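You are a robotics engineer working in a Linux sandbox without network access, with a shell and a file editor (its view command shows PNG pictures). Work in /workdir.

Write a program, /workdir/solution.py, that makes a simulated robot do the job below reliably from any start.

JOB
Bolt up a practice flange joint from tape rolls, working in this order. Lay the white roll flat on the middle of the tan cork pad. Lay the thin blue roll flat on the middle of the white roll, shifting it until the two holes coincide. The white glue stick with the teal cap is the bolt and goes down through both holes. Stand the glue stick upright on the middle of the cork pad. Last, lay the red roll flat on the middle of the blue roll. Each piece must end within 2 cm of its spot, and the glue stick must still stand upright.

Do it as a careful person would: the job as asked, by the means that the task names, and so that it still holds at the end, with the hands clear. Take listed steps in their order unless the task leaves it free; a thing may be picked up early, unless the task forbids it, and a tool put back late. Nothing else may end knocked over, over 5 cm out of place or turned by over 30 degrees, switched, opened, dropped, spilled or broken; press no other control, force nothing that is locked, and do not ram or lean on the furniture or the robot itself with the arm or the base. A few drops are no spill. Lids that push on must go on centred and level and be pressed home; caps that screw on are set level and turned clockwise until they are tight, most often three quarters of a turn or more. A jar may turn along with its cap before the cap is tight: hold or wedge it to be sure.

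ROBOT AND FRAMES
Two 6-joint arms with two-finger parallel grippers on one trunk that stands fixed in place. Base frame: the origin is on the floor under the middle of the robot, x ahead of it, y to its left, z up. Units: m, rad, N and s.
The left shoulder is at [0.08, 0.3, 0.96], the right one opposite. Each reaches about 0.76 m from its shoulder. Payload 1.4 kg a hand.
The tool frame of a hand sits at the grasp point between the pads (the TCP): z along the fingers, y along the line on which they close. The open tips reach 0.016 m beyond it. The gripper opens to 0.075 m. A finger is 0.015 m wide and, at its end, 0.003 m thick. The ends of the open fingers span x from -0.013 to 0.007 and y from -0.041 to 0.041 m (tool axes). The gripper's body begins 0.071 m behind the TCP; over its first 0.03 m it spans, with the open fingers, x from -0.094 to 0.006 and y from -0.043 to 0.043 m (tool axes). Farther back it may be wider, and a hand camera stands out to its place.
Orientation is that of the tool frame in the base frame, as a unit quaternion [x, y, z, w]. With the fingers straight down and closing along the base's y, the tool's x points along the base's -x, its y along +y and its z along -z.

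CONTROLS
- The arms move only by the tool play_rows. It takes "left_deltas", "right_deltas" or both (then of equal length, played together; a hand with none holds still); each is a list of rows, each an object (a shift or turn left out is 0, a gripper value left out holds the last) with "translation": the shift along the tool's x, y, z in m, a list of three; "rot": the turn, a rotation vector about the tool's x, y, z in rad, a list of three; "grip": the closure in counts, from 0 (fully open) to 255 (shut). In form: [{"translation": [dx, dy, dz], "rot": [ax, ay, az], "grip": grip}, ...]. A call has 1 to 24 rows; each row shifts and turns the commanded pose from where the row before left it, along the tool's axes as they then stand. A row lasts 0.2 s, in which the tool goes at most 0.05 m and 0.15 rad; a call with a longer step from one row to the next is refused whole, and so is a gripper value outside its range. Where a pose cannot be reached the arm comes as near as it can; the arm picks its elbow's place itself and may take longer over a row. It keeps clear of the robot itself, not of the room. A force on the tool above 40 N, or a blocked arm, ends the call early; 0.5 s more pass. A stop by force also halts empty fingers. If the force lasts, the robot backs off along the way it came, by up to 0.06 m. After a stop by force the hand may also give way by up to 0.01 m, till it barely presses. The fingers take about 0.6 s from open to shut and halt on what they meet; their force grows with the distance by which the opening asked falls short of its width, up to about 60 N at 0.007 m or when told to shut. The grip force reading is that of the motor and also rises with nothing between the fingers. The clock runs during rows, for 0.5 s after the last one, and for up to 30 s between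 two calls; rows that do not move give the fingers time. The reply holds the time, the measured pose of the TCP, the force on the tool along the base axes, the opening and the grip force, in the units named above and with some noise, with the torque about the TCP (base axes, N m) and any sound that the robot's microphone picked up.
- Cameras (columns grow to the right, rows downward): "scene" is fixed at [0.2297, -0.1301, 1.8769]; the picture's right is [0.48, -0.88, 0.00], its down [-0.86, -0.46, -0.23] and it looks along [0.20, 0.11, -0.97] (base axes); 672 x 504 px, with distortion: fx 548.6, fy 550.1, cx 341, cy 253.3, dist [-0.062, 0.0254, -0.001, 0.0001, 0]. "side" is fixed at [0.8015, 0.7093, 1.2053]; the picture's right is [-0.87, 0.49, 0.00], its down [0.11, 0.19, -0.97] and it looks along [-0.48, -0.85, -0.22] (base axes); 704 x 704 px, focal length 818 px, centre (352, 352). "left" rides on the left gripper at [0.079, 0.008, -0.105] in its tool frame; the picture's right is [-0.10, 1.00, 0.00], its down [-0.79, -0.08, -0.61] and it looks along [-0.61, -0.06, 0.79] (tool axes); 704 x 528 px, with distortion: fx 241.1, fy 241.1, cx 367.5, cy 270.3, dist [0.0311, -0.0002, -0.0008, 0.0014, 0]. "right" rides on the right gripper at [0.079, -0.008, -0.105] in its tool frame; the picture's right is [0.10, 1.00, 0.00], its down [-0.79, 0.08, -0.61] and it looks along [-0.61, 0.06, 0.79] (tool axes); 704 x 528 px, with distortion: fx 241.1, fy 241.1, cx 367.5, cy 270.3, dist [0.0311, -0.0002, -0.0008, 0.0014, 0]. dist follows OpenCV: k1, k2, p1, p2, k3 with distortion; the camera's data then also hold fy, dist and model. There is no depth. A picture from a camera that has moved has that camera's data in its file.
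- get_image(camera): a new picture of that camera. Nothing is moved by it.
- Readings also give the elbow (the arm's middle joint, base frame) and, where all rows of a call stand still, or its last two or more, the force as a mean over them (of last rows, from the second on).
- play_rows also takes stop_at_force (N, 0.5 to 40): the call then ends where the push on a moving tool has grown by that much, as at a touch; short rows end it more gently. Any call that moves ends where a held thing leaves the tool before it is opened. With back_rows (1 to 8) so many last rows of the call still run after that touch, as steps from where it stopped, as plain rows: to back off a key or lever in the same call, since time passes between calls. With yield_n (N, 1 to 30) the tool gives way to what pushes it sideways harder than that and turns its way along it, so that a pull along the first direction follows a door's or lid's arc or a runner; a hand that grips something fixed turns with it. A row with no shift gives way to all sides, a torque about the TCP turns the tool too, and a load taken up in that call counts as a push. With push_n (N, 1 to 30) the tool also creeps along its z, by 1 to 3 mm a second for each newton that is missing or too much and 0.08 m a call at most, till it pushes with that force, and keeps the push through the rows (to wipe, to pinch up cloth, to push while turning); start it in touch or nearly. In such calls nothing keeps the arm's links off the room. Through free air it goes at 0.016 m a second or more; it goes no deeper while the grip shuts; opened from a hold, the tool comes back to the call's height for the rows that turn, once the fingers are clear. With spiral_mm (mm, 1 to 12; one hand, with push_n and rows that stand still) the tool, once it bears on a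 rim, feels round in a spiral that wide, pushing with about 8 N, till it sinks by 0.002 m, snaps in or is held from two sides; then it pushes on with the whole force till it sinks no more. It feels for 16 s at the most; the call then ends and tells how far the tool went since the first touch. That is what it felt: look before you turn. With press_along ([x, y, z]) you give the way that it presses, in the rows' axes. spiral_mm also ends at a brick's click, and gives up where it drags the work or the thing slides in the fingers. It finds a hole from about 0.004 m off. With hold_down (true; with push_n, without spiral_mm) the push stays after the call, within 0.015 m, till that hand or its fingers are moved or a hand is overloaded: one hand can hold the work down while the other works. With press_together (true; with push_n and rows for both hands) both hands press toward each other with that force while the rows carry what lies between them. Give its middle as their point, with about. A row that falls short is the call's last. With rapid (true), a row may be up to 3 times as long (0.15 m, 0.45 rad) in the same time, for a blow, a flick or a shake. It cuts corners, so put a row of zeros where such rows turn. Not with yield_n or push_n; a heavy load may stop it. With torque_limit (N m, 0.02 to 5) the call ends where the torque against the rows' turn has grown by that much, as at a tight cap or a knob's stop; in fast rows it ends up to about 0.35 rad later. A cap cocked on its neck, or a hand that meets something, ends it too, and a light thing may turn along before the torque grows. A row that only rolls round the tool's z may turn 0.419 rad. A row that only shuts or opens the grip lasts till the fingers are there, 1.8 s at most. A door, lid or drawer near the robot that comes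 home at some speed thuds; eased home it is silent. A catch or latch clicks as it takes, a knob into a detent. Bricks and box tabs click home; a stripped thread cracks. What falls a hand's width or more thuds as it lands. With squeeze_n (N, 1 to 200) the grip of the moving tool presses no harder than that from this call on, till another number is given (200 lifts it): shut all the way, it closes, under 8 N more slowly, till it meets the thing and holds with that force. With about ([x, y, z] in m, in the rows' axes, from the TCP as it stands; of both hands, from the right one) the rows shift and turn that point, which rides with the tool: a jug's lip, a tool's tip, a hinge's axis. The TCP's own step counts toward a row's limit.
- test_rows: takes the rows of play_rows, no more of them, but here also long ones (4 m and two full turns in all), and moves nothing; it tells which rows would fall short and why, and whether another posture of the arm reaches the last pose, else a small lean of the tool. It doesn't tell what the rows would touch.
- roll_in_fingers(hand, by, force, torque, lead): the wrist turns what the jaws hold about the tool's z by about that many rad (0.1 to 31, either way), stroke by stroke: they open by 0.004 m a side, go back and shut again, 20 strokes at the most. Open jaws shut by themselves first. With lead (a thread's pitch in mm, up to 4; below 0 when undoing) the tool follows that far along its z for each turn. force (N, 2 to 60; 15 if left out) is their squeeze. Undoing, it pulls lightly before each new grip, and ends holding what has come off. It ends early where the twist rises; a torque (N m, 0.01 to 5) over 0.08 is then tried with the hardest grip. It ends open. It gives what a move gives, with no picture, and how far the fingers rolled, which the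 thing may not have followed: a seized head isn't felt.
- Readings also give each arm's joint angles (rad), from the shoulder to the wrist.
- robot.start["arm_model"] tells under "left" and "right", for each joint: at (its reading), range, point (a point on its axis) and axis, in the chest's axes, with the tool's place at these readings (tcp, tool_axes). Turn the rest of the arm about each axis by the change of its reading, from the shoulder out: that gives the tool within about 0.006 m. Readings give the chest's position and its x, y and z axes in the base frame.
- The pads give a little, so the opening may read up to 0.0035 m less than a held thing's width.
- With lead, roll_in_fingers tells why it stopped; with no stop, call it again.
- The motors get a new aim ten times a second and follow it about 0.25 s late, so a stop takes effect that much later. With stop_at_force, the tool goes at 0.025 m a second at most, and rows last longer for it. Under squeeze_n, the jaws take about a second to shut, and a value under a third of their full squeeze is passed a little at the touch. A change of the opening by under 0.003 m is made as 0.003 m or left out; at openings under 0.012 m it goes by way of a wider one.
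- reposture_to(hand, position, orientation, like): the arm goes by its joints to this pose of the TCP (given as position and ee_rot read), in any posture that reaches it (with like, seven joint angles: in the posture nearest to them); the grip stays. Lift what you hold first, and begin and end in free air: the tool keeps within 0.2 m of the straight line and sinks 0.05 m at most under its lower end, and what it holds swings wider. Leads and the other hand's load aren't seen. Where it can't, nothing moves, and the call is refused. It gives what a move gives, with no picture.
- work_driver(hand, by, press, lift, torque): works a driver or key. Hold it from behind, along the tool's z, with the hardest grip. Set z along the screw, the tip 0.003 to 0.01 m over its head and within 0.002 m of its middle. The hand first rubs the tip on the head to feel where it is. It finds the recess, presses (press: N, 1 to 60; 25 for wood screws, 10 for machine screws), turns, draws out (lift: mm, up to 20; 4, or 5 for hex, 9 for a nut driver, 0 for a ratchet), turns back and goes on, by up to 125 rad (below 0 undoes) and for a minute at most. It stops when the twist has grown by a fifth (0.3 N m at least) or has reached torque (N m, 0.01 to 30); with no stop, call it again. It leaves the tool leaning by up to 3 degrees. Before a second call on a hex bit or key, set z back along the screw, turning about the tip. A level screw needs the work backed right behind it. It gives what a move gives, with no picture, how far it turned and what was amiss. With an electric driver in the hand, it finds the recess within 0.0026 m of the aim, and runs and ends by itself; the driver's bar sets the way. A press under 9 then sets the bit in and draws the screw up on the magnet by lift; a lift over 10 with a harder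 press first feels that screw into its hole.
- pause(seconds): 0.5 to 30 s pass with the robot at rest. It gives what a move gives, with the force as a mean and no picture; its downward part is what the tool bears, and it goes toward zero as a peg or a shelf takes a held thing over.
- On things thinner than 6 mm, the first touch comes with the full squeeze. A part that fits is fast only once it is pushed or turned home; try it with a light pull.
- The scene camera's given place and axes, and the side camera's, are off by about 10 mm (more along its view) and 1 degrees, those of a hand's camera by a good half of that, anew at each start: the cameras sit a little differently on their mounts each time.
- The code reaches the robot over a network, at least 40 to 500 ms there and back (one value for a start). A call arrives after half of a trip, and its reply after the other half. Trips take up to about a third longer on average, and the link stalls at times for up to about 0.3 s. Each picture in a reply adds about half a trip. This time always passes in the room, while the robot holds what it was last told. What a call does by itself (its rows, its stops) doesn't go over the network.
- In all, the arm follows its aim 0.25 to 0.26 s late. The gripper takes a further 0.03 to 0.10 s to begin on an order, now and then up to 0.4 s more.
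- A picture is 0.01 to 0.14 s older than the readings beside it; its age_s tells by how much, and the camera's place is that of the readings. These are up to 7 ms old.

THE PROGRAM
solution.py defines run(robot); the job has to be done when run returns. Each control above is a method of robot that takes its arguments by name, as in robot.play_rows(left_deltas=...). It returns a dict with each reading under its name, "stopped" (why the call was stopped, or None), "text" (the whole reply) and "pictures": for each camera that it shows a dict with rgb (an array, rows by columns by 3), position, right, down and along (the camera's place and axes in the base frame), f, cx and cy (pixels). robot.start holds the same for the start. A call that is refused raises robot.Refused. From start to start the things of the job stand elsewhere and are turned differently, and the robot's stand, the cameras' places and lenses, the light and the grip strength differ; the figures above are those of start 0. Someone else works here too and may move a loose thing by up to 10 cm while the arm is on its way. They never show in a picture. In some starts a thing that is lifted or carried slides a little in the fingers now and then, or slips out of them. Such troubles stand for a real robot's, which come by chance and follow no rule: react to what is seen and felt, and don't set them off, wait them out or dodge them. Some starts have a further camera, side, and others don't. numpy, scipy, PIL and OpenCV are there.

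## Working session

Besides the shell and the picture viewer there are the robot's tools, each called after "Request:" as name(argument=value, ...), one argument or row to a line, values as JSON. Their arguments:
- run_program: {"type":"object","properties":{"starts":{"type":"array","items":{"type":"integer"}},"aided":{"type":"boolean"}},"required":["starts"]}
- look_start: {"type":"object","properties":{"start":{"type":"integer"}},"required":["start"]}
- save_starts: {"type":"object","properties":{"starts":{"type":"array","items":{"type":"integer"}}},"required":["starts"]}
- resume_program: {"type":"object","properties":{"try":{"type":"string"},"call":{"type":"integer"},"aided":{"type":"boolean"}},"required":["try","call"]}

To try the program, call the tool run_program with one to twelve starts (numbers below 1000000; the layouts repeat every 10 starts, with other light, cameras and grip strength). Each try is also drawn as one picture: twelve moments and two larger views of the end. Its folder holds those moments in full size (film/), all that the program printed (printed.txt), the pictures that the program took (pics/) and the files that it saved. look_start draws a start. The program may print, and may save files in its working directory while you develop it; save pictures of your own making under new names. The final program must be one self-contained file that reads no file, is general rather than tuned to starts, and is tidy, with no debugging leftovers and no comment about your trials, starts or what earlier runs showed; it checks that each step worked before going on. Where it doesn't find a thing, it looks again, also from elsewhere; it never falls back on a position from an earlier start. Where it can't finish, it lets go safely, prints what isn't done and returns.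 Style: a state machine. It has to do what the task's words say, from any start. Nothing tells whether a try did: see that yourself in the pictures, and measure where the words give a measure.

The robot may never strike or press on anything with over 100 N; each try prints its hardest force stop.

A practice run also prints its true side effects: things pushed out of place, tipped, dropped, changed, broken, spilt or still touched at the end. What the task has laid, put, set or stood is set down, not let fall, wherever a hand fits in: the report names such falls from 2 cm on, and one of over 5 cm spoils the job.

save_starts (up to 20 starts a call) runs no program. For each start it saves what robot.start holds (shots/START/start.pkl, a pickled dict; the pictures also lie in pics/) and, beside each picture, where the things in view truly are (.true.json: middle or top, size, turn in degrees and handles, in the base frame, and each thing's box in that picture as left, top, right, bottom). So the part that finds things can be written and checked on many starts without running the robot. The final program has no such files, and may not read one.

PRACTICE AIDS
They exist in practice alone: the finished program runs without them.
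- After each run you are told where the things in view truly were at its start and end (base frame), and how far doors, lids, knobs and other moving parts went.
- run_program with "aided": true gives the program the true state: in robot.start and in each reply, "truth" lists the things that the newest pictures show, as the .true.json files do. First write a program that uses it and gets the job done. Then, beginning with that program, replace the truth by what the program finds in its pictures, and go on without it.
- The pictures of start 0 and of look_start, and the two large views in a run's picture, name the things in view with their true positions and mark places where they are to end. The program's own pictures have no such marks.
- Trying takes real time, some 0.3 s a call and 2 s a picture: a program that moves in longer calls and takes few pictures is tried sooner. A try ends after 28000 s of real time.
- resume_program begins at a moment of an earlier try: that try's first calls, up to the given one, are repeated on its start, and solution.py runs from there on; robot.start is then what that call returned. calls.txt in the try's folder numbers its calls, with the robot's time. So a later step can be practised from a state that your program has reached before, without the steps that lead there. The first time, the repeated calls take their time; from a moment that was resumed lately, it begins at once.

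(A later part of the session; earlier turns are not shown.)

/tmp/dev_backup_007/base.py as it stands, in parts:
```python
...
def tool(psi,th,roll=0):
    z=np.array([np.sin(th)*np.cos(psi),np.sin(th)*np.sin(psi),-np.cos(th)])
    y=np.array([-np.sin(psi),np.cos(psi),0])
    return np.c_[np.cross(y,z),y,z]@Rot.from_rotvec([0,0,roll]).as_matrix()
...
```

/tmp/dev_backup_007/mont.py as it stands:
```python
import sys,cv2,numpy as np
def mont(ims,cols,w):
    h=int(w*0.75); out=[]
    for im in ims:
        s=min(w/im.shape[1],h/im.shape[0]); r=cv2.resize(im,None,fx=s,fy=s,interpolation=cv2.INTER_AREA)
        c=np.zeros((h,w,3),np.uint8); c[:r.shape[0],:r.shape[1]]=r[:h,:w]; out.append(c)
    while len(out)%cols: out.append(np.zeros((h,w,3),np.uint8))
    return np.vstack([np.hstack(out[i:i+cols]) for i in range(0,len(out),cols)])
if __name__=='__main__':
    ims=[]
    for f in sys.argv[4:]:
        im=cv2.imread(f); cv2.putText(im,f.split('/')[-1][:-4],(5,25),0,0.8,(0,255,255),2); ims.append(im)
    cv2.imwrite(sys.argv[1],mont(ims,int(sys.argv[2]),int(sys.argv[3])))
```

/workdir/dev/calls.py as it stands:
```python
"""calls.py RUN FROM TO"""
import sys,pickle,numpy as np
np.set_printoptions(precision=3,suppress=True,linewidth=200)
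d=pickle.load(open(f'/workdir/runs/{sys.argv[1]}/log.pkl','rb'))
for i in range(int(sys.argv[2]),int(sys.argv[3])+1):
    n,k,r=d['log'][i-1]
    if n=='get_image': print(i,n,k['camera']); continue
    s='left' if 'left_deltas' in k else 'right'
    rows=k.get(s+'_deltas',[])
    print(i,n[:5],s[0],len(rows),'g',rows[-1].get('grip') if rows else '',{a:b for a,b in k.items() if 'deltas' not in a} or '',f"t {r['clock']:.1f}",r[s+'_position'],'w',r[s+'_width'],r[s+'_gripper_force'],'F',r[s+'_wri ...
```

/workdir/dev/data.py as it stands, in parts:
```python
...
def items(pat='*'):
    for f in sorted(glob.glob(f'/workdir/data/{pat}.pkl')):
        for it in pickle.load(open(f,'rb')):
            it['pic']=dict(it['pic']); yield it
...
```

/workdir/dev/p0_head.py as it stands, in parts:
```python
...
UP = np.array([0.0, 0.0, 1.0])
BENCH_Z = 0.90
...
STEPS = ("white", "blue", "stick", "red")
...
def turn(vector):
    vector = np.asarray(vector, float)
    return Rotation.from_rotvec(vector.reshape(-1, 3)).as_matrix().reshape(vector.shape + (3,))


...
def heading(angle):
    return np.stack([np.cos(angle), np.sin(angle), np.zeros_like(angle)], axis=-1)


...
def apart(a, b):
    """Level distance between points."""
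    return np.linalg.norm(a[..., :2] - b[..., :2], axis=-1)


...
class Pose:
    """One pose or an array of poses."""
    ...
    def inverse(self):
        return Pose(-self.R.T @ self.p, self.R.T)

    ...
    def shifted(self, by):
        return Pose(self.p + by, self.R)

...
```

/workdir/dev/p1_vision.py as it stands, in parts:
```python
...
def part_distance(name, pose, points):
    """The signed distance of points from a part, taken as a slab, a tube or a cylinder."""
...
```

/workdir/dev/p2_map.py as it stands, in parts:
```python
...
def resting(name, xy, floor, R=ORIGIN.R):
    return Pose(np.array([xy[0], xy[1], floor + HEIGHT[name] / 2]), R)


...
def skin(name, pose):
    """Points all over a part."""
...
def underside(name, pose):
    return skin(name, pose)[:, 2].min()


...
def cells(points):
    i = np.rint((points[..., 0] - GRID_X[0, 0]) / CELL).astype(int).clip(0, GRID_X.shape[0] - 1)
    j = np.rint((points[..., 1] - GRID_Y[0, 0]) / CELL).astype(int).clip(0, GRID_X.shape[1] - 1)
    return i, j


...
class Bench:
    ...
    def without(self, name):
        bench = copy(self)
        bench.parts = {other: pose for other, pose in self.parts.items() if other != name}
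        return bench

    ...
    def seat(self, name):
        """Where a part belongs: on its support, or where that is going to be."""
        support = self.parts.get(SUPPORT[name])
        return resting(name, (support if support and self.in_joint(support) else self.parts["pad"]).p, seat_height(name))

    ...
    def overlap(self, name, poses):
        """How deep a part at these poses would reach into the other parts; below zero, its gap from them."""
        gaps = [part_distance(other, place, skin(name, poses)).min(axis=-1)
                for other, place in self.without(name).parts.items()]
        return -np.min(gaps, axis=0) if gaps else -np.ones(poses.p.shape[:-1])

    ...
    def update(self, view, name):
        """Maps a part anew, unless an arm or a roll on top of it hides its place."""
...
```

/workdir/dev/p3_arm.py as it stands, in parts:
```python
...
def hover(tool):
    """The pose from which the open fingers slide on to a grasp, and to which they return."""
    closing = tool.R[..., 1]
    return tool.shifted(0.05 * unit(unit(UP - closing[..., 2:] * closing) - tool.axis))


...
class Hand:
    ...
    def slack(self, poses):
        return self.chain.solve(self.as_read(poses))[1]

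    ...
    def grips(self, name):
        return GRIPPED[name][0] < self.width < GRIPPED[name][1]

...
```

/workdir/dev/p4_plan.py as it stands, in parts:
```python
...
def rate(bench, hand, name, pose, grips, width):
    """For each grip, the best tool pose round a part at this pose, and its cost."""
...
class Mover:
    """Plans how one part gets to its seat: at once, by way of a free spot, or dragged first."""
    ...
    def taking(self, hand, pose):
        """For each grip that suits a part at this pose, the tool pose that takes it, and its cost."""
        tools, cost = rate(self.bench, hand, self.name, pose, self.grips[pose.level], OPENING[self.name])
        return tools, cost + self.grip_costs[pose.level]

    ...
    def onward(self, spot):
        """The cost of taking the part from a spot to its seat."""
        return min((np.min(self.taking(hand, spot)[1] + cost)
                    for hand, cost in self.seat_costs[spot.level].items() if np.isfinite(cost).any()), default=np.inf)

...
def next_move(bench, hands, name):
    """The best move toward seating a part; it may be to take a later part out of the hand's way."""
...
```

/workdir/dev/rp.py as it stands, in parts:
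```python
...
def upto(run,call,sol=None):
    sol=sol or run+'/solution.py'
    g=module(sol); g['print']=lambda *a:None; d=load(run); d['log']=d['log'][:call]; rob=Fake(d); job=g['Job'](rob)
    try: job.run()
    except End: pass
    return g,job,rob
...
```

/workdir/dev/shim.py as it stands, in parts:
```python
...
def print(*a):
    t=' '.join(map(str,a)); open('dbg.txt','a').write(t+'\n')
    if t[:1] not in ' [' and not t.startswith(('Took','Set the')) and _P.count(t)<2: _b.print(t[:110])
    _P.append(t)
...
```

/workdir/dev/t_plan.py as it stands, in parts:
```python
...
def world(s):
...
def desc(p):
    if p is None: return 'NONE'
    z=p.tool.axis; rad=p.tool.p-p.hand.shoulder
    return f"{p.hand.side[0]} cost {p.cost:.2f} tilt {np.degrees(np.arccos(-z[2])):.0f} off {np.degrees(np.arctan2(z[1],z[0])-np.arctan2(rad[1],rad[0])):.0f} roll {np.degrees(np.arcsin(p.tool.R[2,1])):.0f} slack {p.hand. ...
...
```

```bash
cd /workdir/dev; R=../runs/015_start63; python mont.py /tmp/m.png 3 560 $R/ov044_red.jpg $R/ov045_held.jpg $R/ov046_scene.jpg $R/ov050_red.jpg $R/ov051_held.jpg $R/ov055_scene.jpg; python calls.py 015_start63 150 184; cat t_grips.py; cat t_costs.py; cat lib.py
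```

```text
150 play_ r 23 g 105  t 257.6 [0.6781, -0.2399, 0.979] w 0.0444 0.0 F [-7.2, 0.3, -1.0] q [0.726 1.134 0.293]  
151 get_image right
152 play_ r 1 g 105  t 259.2 [0.6754, -0.2358, 0.9812] w 0.0444 0.1 F [3.7, -0.1, 0.5] q [0.726 1.117 0.323]  
153 get_image right
154 play_ r 7 g 105  t 262.1 [0.6962, -0.2284, 0.9394] w 0.0444 0.2 F [-7.9, -0.7, -2.0] q [0.855 1.054 0.265]  
155 get_image right
156 play_ r 1 g 255 {'squeeze_n': 200} t 264.4 [0.6964, -0.2282, 0.9396] w 0.0207 53.9 F [-3.3, -0.3, 0.8] q [0.853 1.056 0.264]  
157 play_ r 2 g 255  t 265.4 [0.6929, -0.2285, 0.9478] w 0.0214 0.2 F [-12.7, -1.3, -2.8] q [0.857 0.995 0.351]  
158 play_ r 2 g 255  t 266.4 [0.6939, -0.2278, 0.9577] w 0.0147 47.2 F [-5.3, -0.1, -3.8] q [0.859 0.956 0.382]  
159 get_image right
160 get_image scene
161 play_ r 22 g 255  t 270.4 [0.683, -0.2188, 0.9942] w 0.0 41.6 F [0.7, -0.6, 0.0] q [0.714 1.112 0.286] stopped in row 5 (right hand): the held thing left the tool; 
162 pause r 0 g  {'seconds': 1.0} t 272.1 [0.683, -0.2189, 0.9942] w 0.0 41.5 F [0.2, -0.4, -0.3] q [0.714 1.112 0.286]  
163 play_ r 1 g 187  t 273.1 [0.683, -0.2192, 0.9942] w 0.02 0.1 F [-0.5, -0.3, -0.4] q [0.714 1.112 0.288]  
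164 play_ r 9 g 187  t 275.6 [0.6618, -0.2203, 1.0458] w 0.02 0.0 F [3.8, 0.2, 0.1] q [0.585 1.15  0.335]  
165 play_ r 23 g 187  t 281.0 [0.2647, -0.4425, 1.0034] w 0.02 0.1 F [2.5, 0.2, 1.3] q [-0.037  1.754  1.292]  
166 get_image scene
167 play_ r 1 g 105  t 283.0 [0.2645, -0.4428, 1.0034] w 0.0439 0.1 F [1.7, -0.1, 1.1] q [-0.037  1.754  1.292]  
168 play_ r 23 g 105  t 288.4 [0.6681, -0.2329, 0.979] w 0.0439 0.0 F [-6.9, -0.5, -2.1] q [0.705 1.15  0.326]  
169 get_image right
170 play_ r 1 g 105  t 289.9 [0.6699, -0.2296, 0.9838] w 0.0439 0.1 F [6.9, 0.6, 1.9] q [0.703 1.145 0.319]  
171 get_image right
172 play_ r 8 g 105  t 292.9 [0.6889, -0.2246, 0.9355] w 0.0439 0.0 F [-7.6, -0.8, -1.0] q [0.824 1.122 0.23 ]  
173 play_ r 1 g 105  t 293.8 [0.6906, -0.2239, 0.9366] w 0.0439 0.0 F [-7.6, -0.3, -0.9] q [0.831 1.105 0.239]  
174 get_image right
175 play_ r 1 g 255 {'squeeze_n': 200} t 295.6 [0.692, -0.224, 0.9391] w 0.0189 54.3 F [-4.8, -0.5, 0.1] q [0.833 1.096 0.241]  
176 play_ r 4 g 255  t 297.1 [0.6868, -0.2227, 0.9471] w 0.0175 54.0 F [-2.8, -0.1, -4.4] q [0.833 1.038 0.337]  
177 play_ r 2 g 255  t 298.1 [0.6886, -0.2202, 0.9566] w 0.0175 53.5 F [7.3, 0.3, -1.9] q [0.824 1.028 0.335]  
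178 get_image right
179 get_image scene
180 play_ r 24 g 255  t 303.2 [0.6633, -0.2192, 1.0285] w 0.0 40.1 F [2.7, 0.5, 0.8] q [0.595 1.258 0.175] stopped in row 13 (right hand): the held thing left the tool 
181 pause r 0 g  {'seconds': 1.0} t 304.8 [0.6632, -0.219, 1.0278] w 0.0 40.0 F [0.3, -0.1, 1.3] q [0.597 1.258 0.176]  
182 play_ r 1 g 187  t 305.9 [0.6632, -0.2191, 1.0278] w 0.02 0.1 F [-0.2, -0.2, -0.8] q [0.597 1.258 0.178]  
183 play_ r 9 g 187  t 308.3 [0.6386, -0.2312, 1.0854] w 0.02 0.2 F [2.6, 0.5, 0.4] q [0.459 1.278 0.248]  
184 play_ r 23 g 187  t 313.8 [0.2636, -0.4425, 0.9995] w 0.02 0.0 F [-0.9, 2.4, 0.4] q [-0.017  1.752  1.3  ]  
import sys,re,glob,pickle,numpy as np
for run in sys.argv[1:]:
    try: L=open(f'{run}/dbg.txt').read().split('\n'); d=pickle.load(open(f'{run}/log.pkl','rb'))['log']
    except Exception as e: continue
    for i,l in enumerate(L):
        m=re.match(r'\[(\d+)\] pick (\w+) (\w+) cost \S+ tilt (\d+) off (\S+) roll (\S+) slack (\S+)',l)
        if not m or m[2]=='stick': continue
        c=int(m[1]); s=m[3]; j=c
        while j<len(d) and not (d[j][1].get('squeeze_n') and d[j][2][s+'_width']>.005): j+=1
        nxt=[int(x[1]) for x in (re.match(r'\[(\d+)\]',k) for k in L[i+1:]) if x]
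        if j>=len(d) or (nxt and j>nxt[0]): continue
        W=[]; slip=''
        for n,k,r in d[j:]:
            if n=='play_rows' and s+'_deltas' in k:
                if k[s+'_deltas'][0]['grip']<255: break
                if r['stopped']: slip='SLIP'; break
                W.append(round(r[s+'_width']*1e3,1))
        held=[re.search(r'\[.*\] \[.*\]',k)[0] for k in L[i:i+22] if ' held '+m[2] in k][:2]
        print(run[-11:],m[2],s[0],'tilt',m[4],'off',m[5],'sl',m[7],'F',d[j][2][s+'_gripper_force'],'W',W[:3],W[-1],slip,' '.join(re.sub(r'\s+',' ',h) for h in held))
from t_plan import *
np.set_printoptions(precision=1,suppress=True,linewidth=200)
for s in map(int,sys.argv[1:]):
    b,hands=world(s)
    for name in STEPS:
        m=Mover(b,hands,name)
        if name in ROLLS:
            print(s,name,'tilts',list(range(38,64,3)))
            for h in hands:
                print('   ',h.side,'seat',m.seat_costs[True][h].reshape(2,-1)[:,6:].min(0),'take',m.picks[h][1].reshape(2,-1)[:,6:].min(0))
        b.parts[name]=b.seat(name)
    print(hands[1].shoulder)
import glob,pickle,json,sys,time
for _f in sorted(glob.glob('/workdir/dev/p[0-9]_*.py')): exec(compile(open(_f).read(),_f,'exec'))
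np.set_printoptions(precision=4,suppress=True,linewidth=170)
from mont import mont
def overlay(im,view,model,pose,col=(0,255,0)):
    pts,px,n,c,cr=laid_out(view,model,pose)
    off,w=find_edges(view,px,n,c,cr,2.5)
    for p,o,ww,s in zip(px,off,w,view.shows(px)):
        if s: cv2.circle(im,tuple(np.rint(p*16).astype(int).tolist()),18,col if (ww>.5 and abs(o)<1.5) else (255,0,255),-1,cv2.LINE_AA,4)
    return im
def bgr(pic): return np.ascontiguousarray(pic['rgb'][...,::-1])
def tcp_pose(l,n): return Pose(np.array(l[n+'_position']),Rotation.from_quat(l[n+'_ee_rot']).as_matrix())
```

View /tmp/m.png

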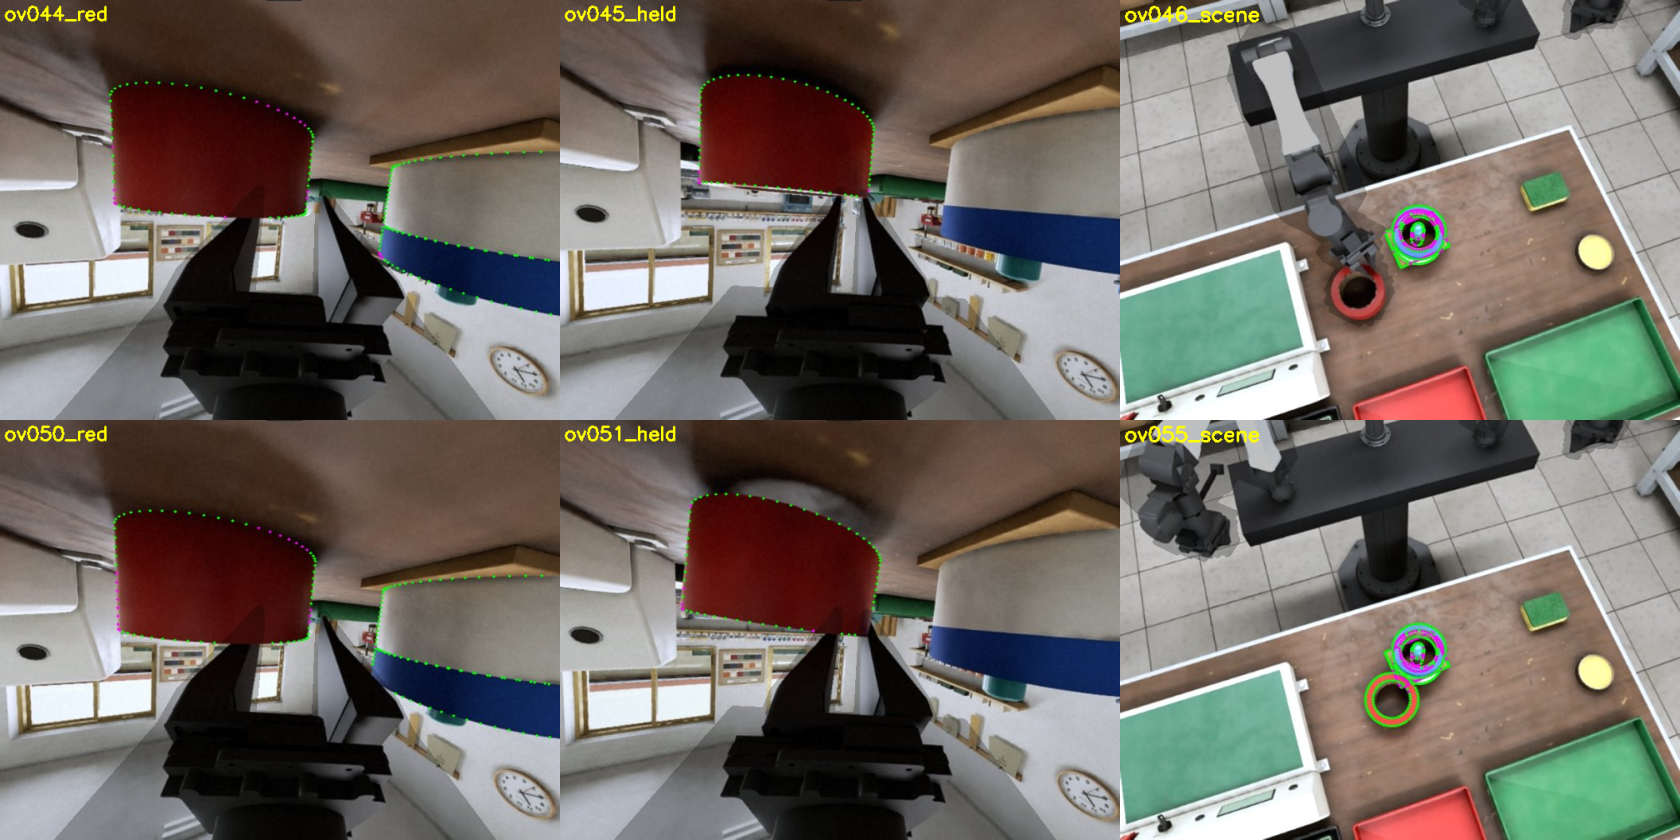

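```bash
cd /workdir/dev; cat rp.py; echo ------; cat t_plan.py; echo -----; OMP_NUM_THREADS=1 python t_grips.py ../runs/014_* ../runs/015_* | grep -v ' blue' | sort -k5 -n | awk '{print}' | cut -c1-200
```

```text
"""Replays a run's logged replies through a solution file up to a call; gives the live Job for inspection."""
from replay import *
def upto(run,call,sol=None):
    sol=sol or run+'/solution.py'
    g=module(sol); g['print']=lambda *a:None; d=load(run); d['log']=d['log'][:call]; rob=Fake(d); job=g['Job'](rob)
    try: job.run()
    except End: pass
    return g,job,rob
def pic_at(run,call):
    d=load(run); r=d['log'][call-1][2]; (c,p),=r['pictures'].items(); return dict(p,rgb=cv2.imread(p['file'])[...,::-1])
------
from lib import *
from base import things
class R: pass
def world(s):
    d=pickle.load(open(f'../shots/{s}/start.pkl','rb')); r=R(); r.start=d
    T=things({'truth':json.load(open(f'../shots/{s}/pics/000_scene.true.json'))}); T['stick']=T.pop('glue')
    p=d['pictures']['scene']; cam=camera_pose(p); v=View(p,cam); b=Bench()
    cam=overhead_pose(p); v=View(p,cam); f=b.find(v,'white'); v=View(p,cam.shifted(T['white']-f.p))
    b.parts={k:Pose(c,np.eye(3)) for k,c in T.items()}; b.parts['pad']=b.find(v,'pad')
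    hands=[Hand(r,n) for n in('left','right')]
    for h in hands: h.doubt*=0.01; h.hide_in(v)
    b.map_things(v)
    return b,hands
def desc(p):
    if p is None: return 'NONE'
    z=p.tool.axis; rad=p.tool.p-p.hand.shoulder
    return f"{p.hand.side[0]} cost {p.cost:.2f} tilt {np.degrees(np.arccos(-z[2])):.0f} off {np.degrees(np.arctan2(z[1],z[0])-np.arctan2(rad[1],rad[0])):.0f} roll {np.degrees(np.arcsin(p.tool.R[2,1])):.0f} slack {p.hand.slack(p.tool)*1e3:.0f} goal {p.goal.p[:2].round(3)}"
if __name__=='__main__':
  for s in map(int,sys.argv[1:]):
    b,hands=world(s); h=hands[0]
    for name in STEPS:
        for it in range(3):
            t0=time.time(); p=next_move(b,hands,name); kind='none' if p is None else 'WAY '+p.name if p.name!=name else 'drag' if p.means=='drag' else 'direct' if apart(p.goal.p,b.seat(name).p)<.001 else 'relay'
            print(s,name,kind,desc(p),round(time.time()-t0,1))
            if p is None: break
            b.parts[p.name]=p.goal
            if kind=='direct': break
-----
014_start50 red r tilt 35 off 1 sl 70 F 60.1 W [16.6, 16.6, 16.6] 16.4  [0 0 0] [-0. 0. 0.] [0 0 0] [0. 0. 0.]
014_start50 white r tilt 35 off -9 sl 145 F 60.0 W [19.8, 19.8, 19.8] 19.8  [ 1 -3 1] [ 0.5 0. -0. ] [0 0 0] [-0. 0. 0.]
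014_start55 white l tilt 35 off 1 sl 76 F 55.2 W [19.1, 19.1, 19.1] 19.1  [-1 -3 0] [ 0.1 0.3 -0. ] [0 0 0] [-0.1 -0.2 -0. ]
014_start56 white r tilt 35 off -2 sl 72 F 59.1 W [16.1, 16.1, 16.1] 16.1  [-1 3 1] [-0.2 -0.3 -0. ] [0 0 0] [-0. 0.2 -0. ]
015_start60 white r tilt 35 off 0 sl 192 F 60.0 W [16.3, 16.3, 16.3] 16.3  [0 3 2] [-0.7 -0. 0. ] [0 0 0] [ 0.2 -0. -0. ]
014_start58 white r tilt 38 off 0 sl 108 F 50.9 W [17.1, 17.1, 17.1] 17.0  [-2 3 0] [-0.2 -0. -0. ] [0 0 0] [ 0.2 -0.1 -0. ]
015_start60 red r tilt 38 off 1 sl 82 F 59.9 W [17.2, 17.2, 17.2] 17.2  [1 3 1] [ 0.1 0.1 -0. ] [-1 0 0] [ 0. -0.2 -0. ]
014_start55 white r tilt 44 off 2 sl 121 F 55.3 W [22.1, 22.1, 22.1] 22.1  [-2 2 1] [-0.4 0.4 0. ] [0 0 0] [ 0.3 -0.1 -0. ]
014_start47 white r tilt 47 off -2 sl 144 F 53.1 W [19.5, 19.5, 19.5] 19.4  [-1 5 0] [-0.1 -0.2 -0. ] [0 0 0] [0.2 0.1 0. ]
014_start52 white r tilt 47 off 2 sl 131 F 57.9 W [22.2, 22.2, 22.2] 21.9  [ 3 3 -1] [ 0. -0.1 0. ] [0 0 0] [0.1 0.1 0. ]
014_start57 white r tilt 47 off -2 sl 146 F 52.9 W [19.2, 19.2, 19.2] 18.8  [0 3 0] [ 0.1 -0.1 -0. ] [0 0 0] [ 0.3 0.7 -0. ]
015_start67 white r tilt 47 off -2 sl 143 F 53.2 W [18.4, 18.0, 18.0] 17.8  [ 5 3 -1] [ 1.3 -2.1 0. ] [0 0 0] [ 0.3 0.1 -0. ]
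014_start23 white r tilt 50 off 14 sl 105 F 53.8 W [19.1, 17.5, 17.5] 17.5  [8 3 0] [ 3.9 -5.1 0. ] [0 0 0] [0.1 0. 0. ]
014_start39 white r tilt 50 off -2 sl 122 F 56.8 W [22.5, 22.5, 22.5] 21.3  [ 0 -2 0] [ 0. -0.1 -0. ] [0 0 0] [-0.1 -0.1 -0. ]
014_start47 red r tilt 50 off 9 sl 48 F 52.8 W [23.0, 23.0, 23.0] 23.0  [2 4 0] [-0. -0.5 -0. ] [0 0 0] [-0.2 0.1 0. ]
014_start51 white r tilt 50 off -2 sl 138 F 51.0 W [20.0, 18.9, 18.9] 18.7  [-1 2 -1] [ 3.2 -1.2 -0. ] [ 0 0 -1] [0.3 0.7 0. ]
014_start53 white r tilt 50 off -2 sl 148 F 53.7 W [23.6, 23.6, 23.6] 22.8  [0 2 0] [-0.3 -0.2 -0. ] [2 1 0] [ 1.5 -2.9 -0. ]
014_start54 white r tilt 50 off -2 sl 111 F 53.0 W [19.5, 19.0, 19.0] 19.0  [-1 4 -2] [ 2.1 -0.6 0. ] [0 0 0] [0.4 0.1 0. ]
014_start55 red r tilt 50 off 11 sl 44 F 55.3 W [19.1, 19.1, 17.5] 17.5  [1 4 1] [ 0.2 -0.6 -0. ] [ 4 3 -2] [ 5.3 -3.9 -0. ]
015_start61 white r tilt 50 off 2 sl 98 F 50.8 W [22.6, 22.4, 22.4] 22.4  [-2 1 1] [-0.4 -0.3 -0. ] [0 0 0] [ 0.2 -0.1 0. ]
015_start63 white r tilt 50 off -1 sl 151 F 53.9 W [23.5, 24.6, 14.7] 14.7  [ 19 4 -20] [ 0.9 -1.9 0. ] [0 0 0] [-0. 0.2 -0. ]
014_start56 red r tilt 53 off 18 sl 36 F 59.1 W [24.8, 23.2, 22.9] 22.9  [2 3 0] [ 2.1 -2.9 -0. ] [0 0 0] [0.1 0.1 0. ]
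014_start51 red r tilt 56 off 9 sl 45 F 51.5 W [22.3, 22.3, 22.3] 22.3  [0 1 2] [-0.1 0.8 0. ] [0 0 0] [-0.1 0.5 0. ]
014_start53 red r tilt 56 off 14 sl 39 F 54.0 W [18.4, 16.8, 16.8] 16.8  [ 6 6 -2] [ 4.7 -2.9 -0.1] [0 0 0] [ 0.1 -0.1 0. ]
014_start58 red r tilt 56 off 14 sl 32 F 51.1 W [21.0, 20.5, 20.5] 20.2  [-1 3 -1] [ 2.1 -0.1 -0. ] [ 0 0 -1] [ 0.5 0.4 -0. ]
015_start61 red r tilt 56 off 10 sl 47 F 50.9 W [22.6, 22.6, 22.6] 22.6  [2 2 2] [-0. -0.5 0. ] [0 0 0] [-0.3 0.6 0. ]
014_start23 red r tilt 59 off 18 sl 45 F 53.8 W [20.7, 19.5, 17.9] 17.9 SLIP [ 7 8 -4] [10.2 -4.7 -0.1]
014_start39 red r tilt 59 off -17 sl 37 F 56.7 W [22.0, 22.0, 22.0] 20.8  [ 0 -1 -1] [-0.1 0.3 -0. ] [ 3 1 -2] [ 0.3 -3. 0. ]
014_start52 red r tilt 59 off 13 sl 30 F 58.2 W [15.6, 15.6, 15.3] 15.3  [0 2 0] [ 0.2 -0.4 -0. ] [ 0 0 -1] [-0. 0.8 0. ]
014_start54 red r tilt 59 off -9 sl 46 F 53.3 W [22.2, 22.2, 22.2] 22.2  [ 0 -3 1] [ 0.2 -0. 0. ] [0 0 0] [0. 0.2 0. ]
014_start57 red r tilt 59 off 13 sl 31 F 53.1 W [19.6, 19.6, 19.6] 19.6  [2 2 0] [-0.1 0.2 -0. ] [0 0 0] [-0.2 0.4 0. ]
015_start63 red r tilt 59 off 13 sl 43 F 54.3 W [18.9, 17.5, 17.5] 17.5 SLIP [ 4 3 -2] [ 4.8 -1.3 -0.1]
015_start63 red r tilt 59 off 14 sl 42 F 53.9 W [20.7, 21.4, 14.7] 14.7 SLIP [14 8 -9] [ 1.1 -3.6 -0. ]
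015_start67 red r tilt 59 off 13 sl 29 F 53.3 W [20.6, 20.6, 20.6] 19.6  [2 3 0] [-0.1 -0.4 0. ] [0 0 0] [-0.1 -0.1 0. ]
014_start23 red r tilt 62 off -12 sl 24 F 54.2 W [16.4, 15.2, 15.2] 14.8  [ 5 -2 1] [-2.5 -3.4 -0. ] [ 0 0 -3] [ 0.9 0.7 -0. ]
```

```bash
cd /workdir/dev; cat > t_63.py <<'E'
from rp import *
np.set_printoptions(precision=2,suppress=True,linewidth=200)
g,job,rob=upto('../runs/015_start63',148)
globals().update({k:v for k,v in g.items() if not k.startswith('__')})
b,hands=job.bench,job.hands
print({k:p.p for k,p in b.parts.items()}, hands[1].shoulder, hands[1].chain.links, hands[1].chain.wrist, hands[1].offset)
m=Mover(b,hands,'red'); h=hands[1]
T=list(range(20,64,3)); print(T)
print('grip',m.grip_costs[True].reshape(2,-1)[0])
print('seat',m.seat_costs[True][h].reshape(2,-1))
print('take',(m.picks[h][1]-m.grip_costs[True]).reshape(2,-1))
for x in (0.70,0.66,0.62,0.58):
    p=resting('red',(x,-0.27),BENCH_Z); t,c=m.taking(h,p); print(x,(c-m.grip_costs[True]).reshape(2,-1).min(0), m.onward(p))
tools,c=rate(b,h,'red',m.seat,m.grips[True],0.037)
print('seat slack',h.slack(tools).reshape(2,-1)*1e3)
print('seat hover slack',h.slack(hover(tools)).reshape(2,-1)*1e3)
print('seat lifted slack',h.slack(tools.shifted(0.037*UP)).reshape(2,-1)*1e3)
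E
OMP_NUM_THREADS=1 python t_63.py
```

```text
diverged at 148 play_rows
```

```bash
cd /workdir/dev; cat replay.py; python calls.py 015_start63 143 150
```

```text
"""python replay.py SOLUTION RUN... : replays logged replies through that solution; dumps hand views + sight calls."""
import sys,pickle,glob,os,cv2,numpy as np,copy
def load(run):
    d=pickle.load(open(run+'/log.pkl','rb'))
    files=sorted(f for f in glob.glob(run+'/pics/*.png') if not os.path.basename(f).startswith('000'))
    for c,p in d['start']['pictures'].items(): p['rgb']=cv2.imread(f'{run}/pics/000_{c}.png')[...,::-1]
    i=0
    for n,k,r in d['log']:
        for c,p in r.get('pictures',{}).items():
            assert files[i].endswith(c+'.png'); p['file']=os.path.abspath(files[i]); i+=1
    return d
class End(BaseException): pass
class Fake:
    class Refused(Exception): pass
    def __init__(s,d): s.start=d['start']; s.log=d['log']; s.i=0
    def __getattr__(s,n):
        def f(**k):
            if s.i>=len(s.log) or s.log[s.i][0]!=n: print('diverged at',s.i,n); raise End
            r=s.log[s.i][2]; s.i+=1
            if r.get('pictures'): r=dict(r,pictures={c:dict(p,rgb=cv2.imread(p['file'])[...,::-1]) for c,p in r['pictures'].items()})
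            return r
        return f
def module(path):
    src=open(path).read().split('# ---- dev shim')[0]; g={'__name__':'builtins'}; exec(compile(src,path,'exec'),g); return g
if __name__=='__main__':
  for run in sys.argv[2:]:
    g=module(sys.argv[1]); g['print']=lambda *a:None; d=load(run); rob=Fake(d); job=g['Job'](rob); out=[]
    P=lambda p:None if p is None else (p.p.copy(),p.R.copy())
    _view=g['Hand'].view
    def view(h):
        v=_view(h); pic=rob.log[rob.i-1][2]['pictures'][h.side]
        out.append(dict(run=run,call=rob.i,pic=pic,side=h.side,pose=P(h.pose),reading=P(h.reading),mount=P(h.mount),width=h.width,held=h.held,hold=P(h.hold),doubt=h.doubt.copy(),offset=h.offset.copy(),parts={k:P(p) for k,p in job.bench.parts.items()},sights=[]))
        return v
    g['Hand'].view=view
    _s=g['Job'].sight
    def sight(v,name,guess,*a,**k):
        f=_s(v,name,guess,*a,**k); out[-1]['sights'].append(dict(name=name,guess=P(guess),cam=P(v.camera),fit=f and P(f.pose),share=f and f.share)); return f
    g['Job'].sight=staticmethod(sight)
    job.troubles=g['MOST_TROUBLES']-5
    try: job.run()
    except End: pass
    pickle.dump(out,open('/workdir/data/'+os.path.basename(run)+'.pkl','wb')); print(run,len(out),rob.i,len(rob.log),flush=True)
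143 get_image right
144 play_ r 4 g 255  t 239.1 [0.7505, -0.2767, 0.9402] w 0.0 41.3 F [-10.1, -1.1, 1.2] q [1.014 0.84  0.232]  
145 play_ r 17 g 255  t 243.2 [0.6933, -0.2675, 0.9432] w 0.0 41.4 F [7.0, -1.1, 1.3] q [ 0.724  1.361 -0.01 ]  
146 play_ r 5 g 255  t 244.8 [0.6945, -0.2663, 0.9763] w 0.0 41.5 F [4.4, -1.2, -1.1] q [0.705 1.255 0.126]  
147 play_ r 21 g 255  t 250.2 [0.2657, -0.4439, 0.9999] w 0.0 41.8 F [5.4, -2.4, 2.7] q [-0.065  1.792  1.244]  
148 get_image scene
149 play_ r 1 g 105  t 252.2 [0.2657, -0.4438, 0.9998] w 0.0444 0.1 F [2.2, -0.9, 1.3] q [-0.065  1.794  1.246]  
150 play_ r 23 g 105  t 257.6 [0.6781, -0.2399, 0.979] w 0.0444 0.0 F [-7.2, 0.3, -1.0] q [0.726 1.134 0.293]  
```

```bash
cd /workdir/dev; sed -i "s/if not k.startswith('__')}/if not k.startswith('__') and k!='print'}/" t_63.py; OMP_NUM_THREADS=1 python t_63.py
```

```text
diverged at 148 play_rows
{'red': array([ 0.72, -0.27,  0.92]), 'pad': array([ 0.65, -0.1 ,  0.9 ]), 'white': array([ 0.65, -0.1 ,  0.93]), 'blue': array([ 0.66, -0.1 ,  0.97]), 'stick': array([ 0.65, -0.1 ,  0.96])} [ 0.06 -0.3   0.97] [0.26 0.25 0.07] [-0.04  0.   -0.17] [-0.    0.    0.01 -0.06 -0.03  0.04]
[20, 23, 26, 29, 32, 35, 38, 41, 44, 47, 50, 53, 56, 59, 62]
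grip [0.13 0.08 0.04 0.02 0.   0.   0.01 0.03 0.06 0.1  0.15 0.47 1.45 2.28 3.  ]
seat [[ inf  inf  inf  inf  inf  inf  inf  inf  inf  inf 5.04 3.36 2.16 1.   0.3 ]
 [ inf  inf  inf  inf  inf  inf  inf  inf  inf  inf 3.87 2.74 1.61 0.51 0.12]]
take [[ inf  inf  inf  inf  inf  inf  inf  inf  inf  inf  inf 4.38 2.22 0.96 0.64]
 [ inf  inf  inf  inf  inf  inf  inf  inf  inf  inf  inf 2.12 0.63 0.28 0.42]]
0.7 [ inf  inf  inf  inf  inf  inf  inf  inf  inf 4.04 1.69 0.43 0.14 0.24 0.42] 3.028576790681051
0.66 [ inf  inf  inf  inf  inf  inf 4.13 1.63 0.31 0.01 0.   0.05 0.12 0.24 0.42] 3.0281435782312522
0.62 [ inf  inf  inf  inf 1.88 0.44 0.01 0.   0.   0.   0.   0.05 0.12 0.24 0.42] 3.0282368131110027
0.58 [ inf 1.9  0.57 0.05 0.01 0.   0.   0.   0.   0.   0.   0.05 0.12 0.24 0.42] 3.028191096928814
seat slack [[-119.51 -107.83  -96.02  -84.1   -72.11  -60.07  -48.03  -36.02  -24.1   -12.31   -0.73   10.69   22.9    34.93   46.96]
 [-144.45 -133.28 -121.98 -110.6   -99.15  -87.67  -76.18  -64.73  -53.35  -42.11  -31.04  -20.14   29.1    41.21   53.3 ]]
seat hover slack [[-136.77 -124.24 -111.53  -98.67  -85.69  -72.6   -59.45  -46.27  -33.1   -19.99   -6.99    5.77   19.79   33.04   46.42]
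 [-161.07 -149.06 -136.89 -124.58 -112.17  -99.67  -87.11  -74.53  -61.96  -49.45  -37.04  -24.85   25.7    39.05   52.52]]
seat lifted slack [[-137.59 -126.13 -114.5  -102.73  -90.86  -78.91  -66.91  -54.91  -42.95  -31.07  -19.35   -7.83    4.38   16.4    28.5 ]
 [-161.87 -150.88 -139.75 -128.49 -117.13 -105.71  -94.24  -82.77  -71.33  -59.98  -48.76  -37.73   10.73   22.86   35.04]]
```

```bash
cd /workdir/dev; cat > t_fallen.py <<'E'
"""t_fallen.py NAME LAYOUT... : can the planner bring a roll home that fell round the stack?"""
from t_plan import *
def fallen(b,name,bearing,lean,gap=0.0):
    c=b.parts['pad'].p; out=heading(np.array(bearing))
    if lean==0:
        base=0.111 if name!='white' else 0.09
        xy=c+(base+gap)*out; best=None
        for l in np.arange(0,0.2,0.01):
            R=turn(l*np.cross(UP,out)); p=Pose(xy.copy(),R); p=p.shifted((BENCH_Z-underside(name,p))*UP)
            if part_distance('pad',b.parts['pad'],skin(name,p)).min()>-0.0005: return p if l>0.03 else resting(name,xy,BENCH_Z)
        return p
    R=turn(lean*np.cross(UP,out))
    for d in np.arange(0.16,0.0,-0.001):
        p=Pose(c+d*out,R); p=p.shifted((BENCH_Z-underside(name,p))*UP)
        if b.overlap(name,p)>0: return p
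def solve(b,hands,name,verbose=False):
    trail=''
    for it in range(5):
        p=next_move(b,hands,name)
        if verbose: print('     ',p and (p.name,p.means),desc(p))
        if p is None: return trail+'X'
        if p.name!=name: trail+='w'; b.parts[p.name]=p.goal; continue
        if p.means=='drag': trail+='d'; b.parts[name]=p.goal; continue
        if apart(p.goal.p,b.seat(name).p)<.001: return trail+'.'
        if p.goal is b.parts[name]:
            trail+='a'; h=p.hand; h.held,h.hold=name,p.tool.inverse()@b.parts.pop(name)
            q=next_move(b,hands,name); h.held=None
            if q is None: return trail+'X'
            b.parts[name]=resting(name,q.goal.p,BENCH_Z); continue
        trail+='r'; b.parts[name]=p.goal
    return trail+'X'
def stacked(s,name):
    b,hands=world(s)
    for n in STEPS[:STEPS.index(name)]: b.parts[n]=b.seat(n)
    del b.parts[name]
    return b,hands
if __name__=='__main__':
  name=sys.argv[1]; B=list(range(-180,180,30)); tot=bad=0
  for s in map(int,sys.argv[2:]):
    b0,hands=stacked(s,name); print(s,name,b0.parts['pad'].p[:2].round(2),' '.join(f'{x:5d}' for x in B))
    for lean,gap in ((0,0),(0,0.03),(35,0),(65,0)) if name=='red' else ((0,0),(25,0),(55,0)) if name=='blue' else ((0,0),):
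        row=[]
        for x in B:
            b=b0.without(name); p=fallen(b,name,np.radians(x),np.radians(lean),gap)
            if p is None or b.overlap(name,p)>0.004 or b.thing_gaps[0][0][cells(p.p)]<0.04: row.append('-'); continue
            b.parts[name]=p; row.append(solve(b,hands,name)); tot+=1; bad+='X' in row[-1]
        print(f'   lean {lean:2d} gap {gap:.2f}',' '.join(f'{r:>5s}' for r in row),flush=True)
  print('bad',bad,'of',tot)
E
export OMP_NUM_THREADS=1; (timeout 560 python t_fallen.py red 3 1 > /tmp/f1.txt &  timeout 560 python t_fallen.py red 9 7 > /tmp/f2.txt; wait); cat /tmp/f1.txt /tmp/f2.txt
```

```text
3 red [ 0.64 -0.11]  -180  -150  -120   -90   -60   -30     0    30    60    90   120   150
   lean  0 gap 0.00     .     .     .     .     .     X     X    d.     X     .     .     .
   lean  0 gap 0.03     .     .     .     .     .    d.     X     X    d.     .     .     .
   lean 35 gap 0.00     .     .     .     .     .     X     X     X     X    r.     .     .
   lean 65 gap 0.00     .     .     .     .     .     X     X     X    r.    r.     .     .
1 red [0.59 0.01]  -180  -150  -120   -90   -60   -30     0    30    60    90   120   150
   lean  0 gap 0.00     .     .     .     .     .     .     X     .     .     .     .     .
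   lean  0 gap 0.03     .     .     .     .     .    d.     X    d.     .     .     .     .
   lean 35 gap 0.00     .     .     .     .     .     X     X     X     .     .     .     .
   lean 65 gap 0.00     .     .     .     .     .     X     X     X     .     .     .     .
bad 20 of 96
9 red [ 0.62 -0.02]  -180  -150  -120   -90   -60   -30     0    30    60    90   120   150
   lean  0 gap 0.00     .     .     .     .     .     X     X     X     .     .     .     .
   lean  0 gap 0.03     .     .     .     .     .    d.     X    d.     .     .     .     .
   lean 35 gap 0.00     .     .     .     .     .     X     X     X     .     .     .     .
   lean 65 gap 0.00     .     .     .     .     .     X     X     X     .     .     .     .
7 red [ 0.56 -0.02]  -180  -150  -120   -90   -60   -30     0    30    60    90   120   150
   lean  0 gap 0.00     .     .     .     .     .     .     .     .     .     .     .     .
   lean  0 gap 0.03     .     .     .     .     .     .     .     .     .     .     .     .
   lean 35 gap 0.00     .     .     .     .     .     X     X     X     .     .     .     .
   lean 65 gap 0.00     .     .     .     .     .     X     X     X     .     .     .     .
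bad 16 of 96
```

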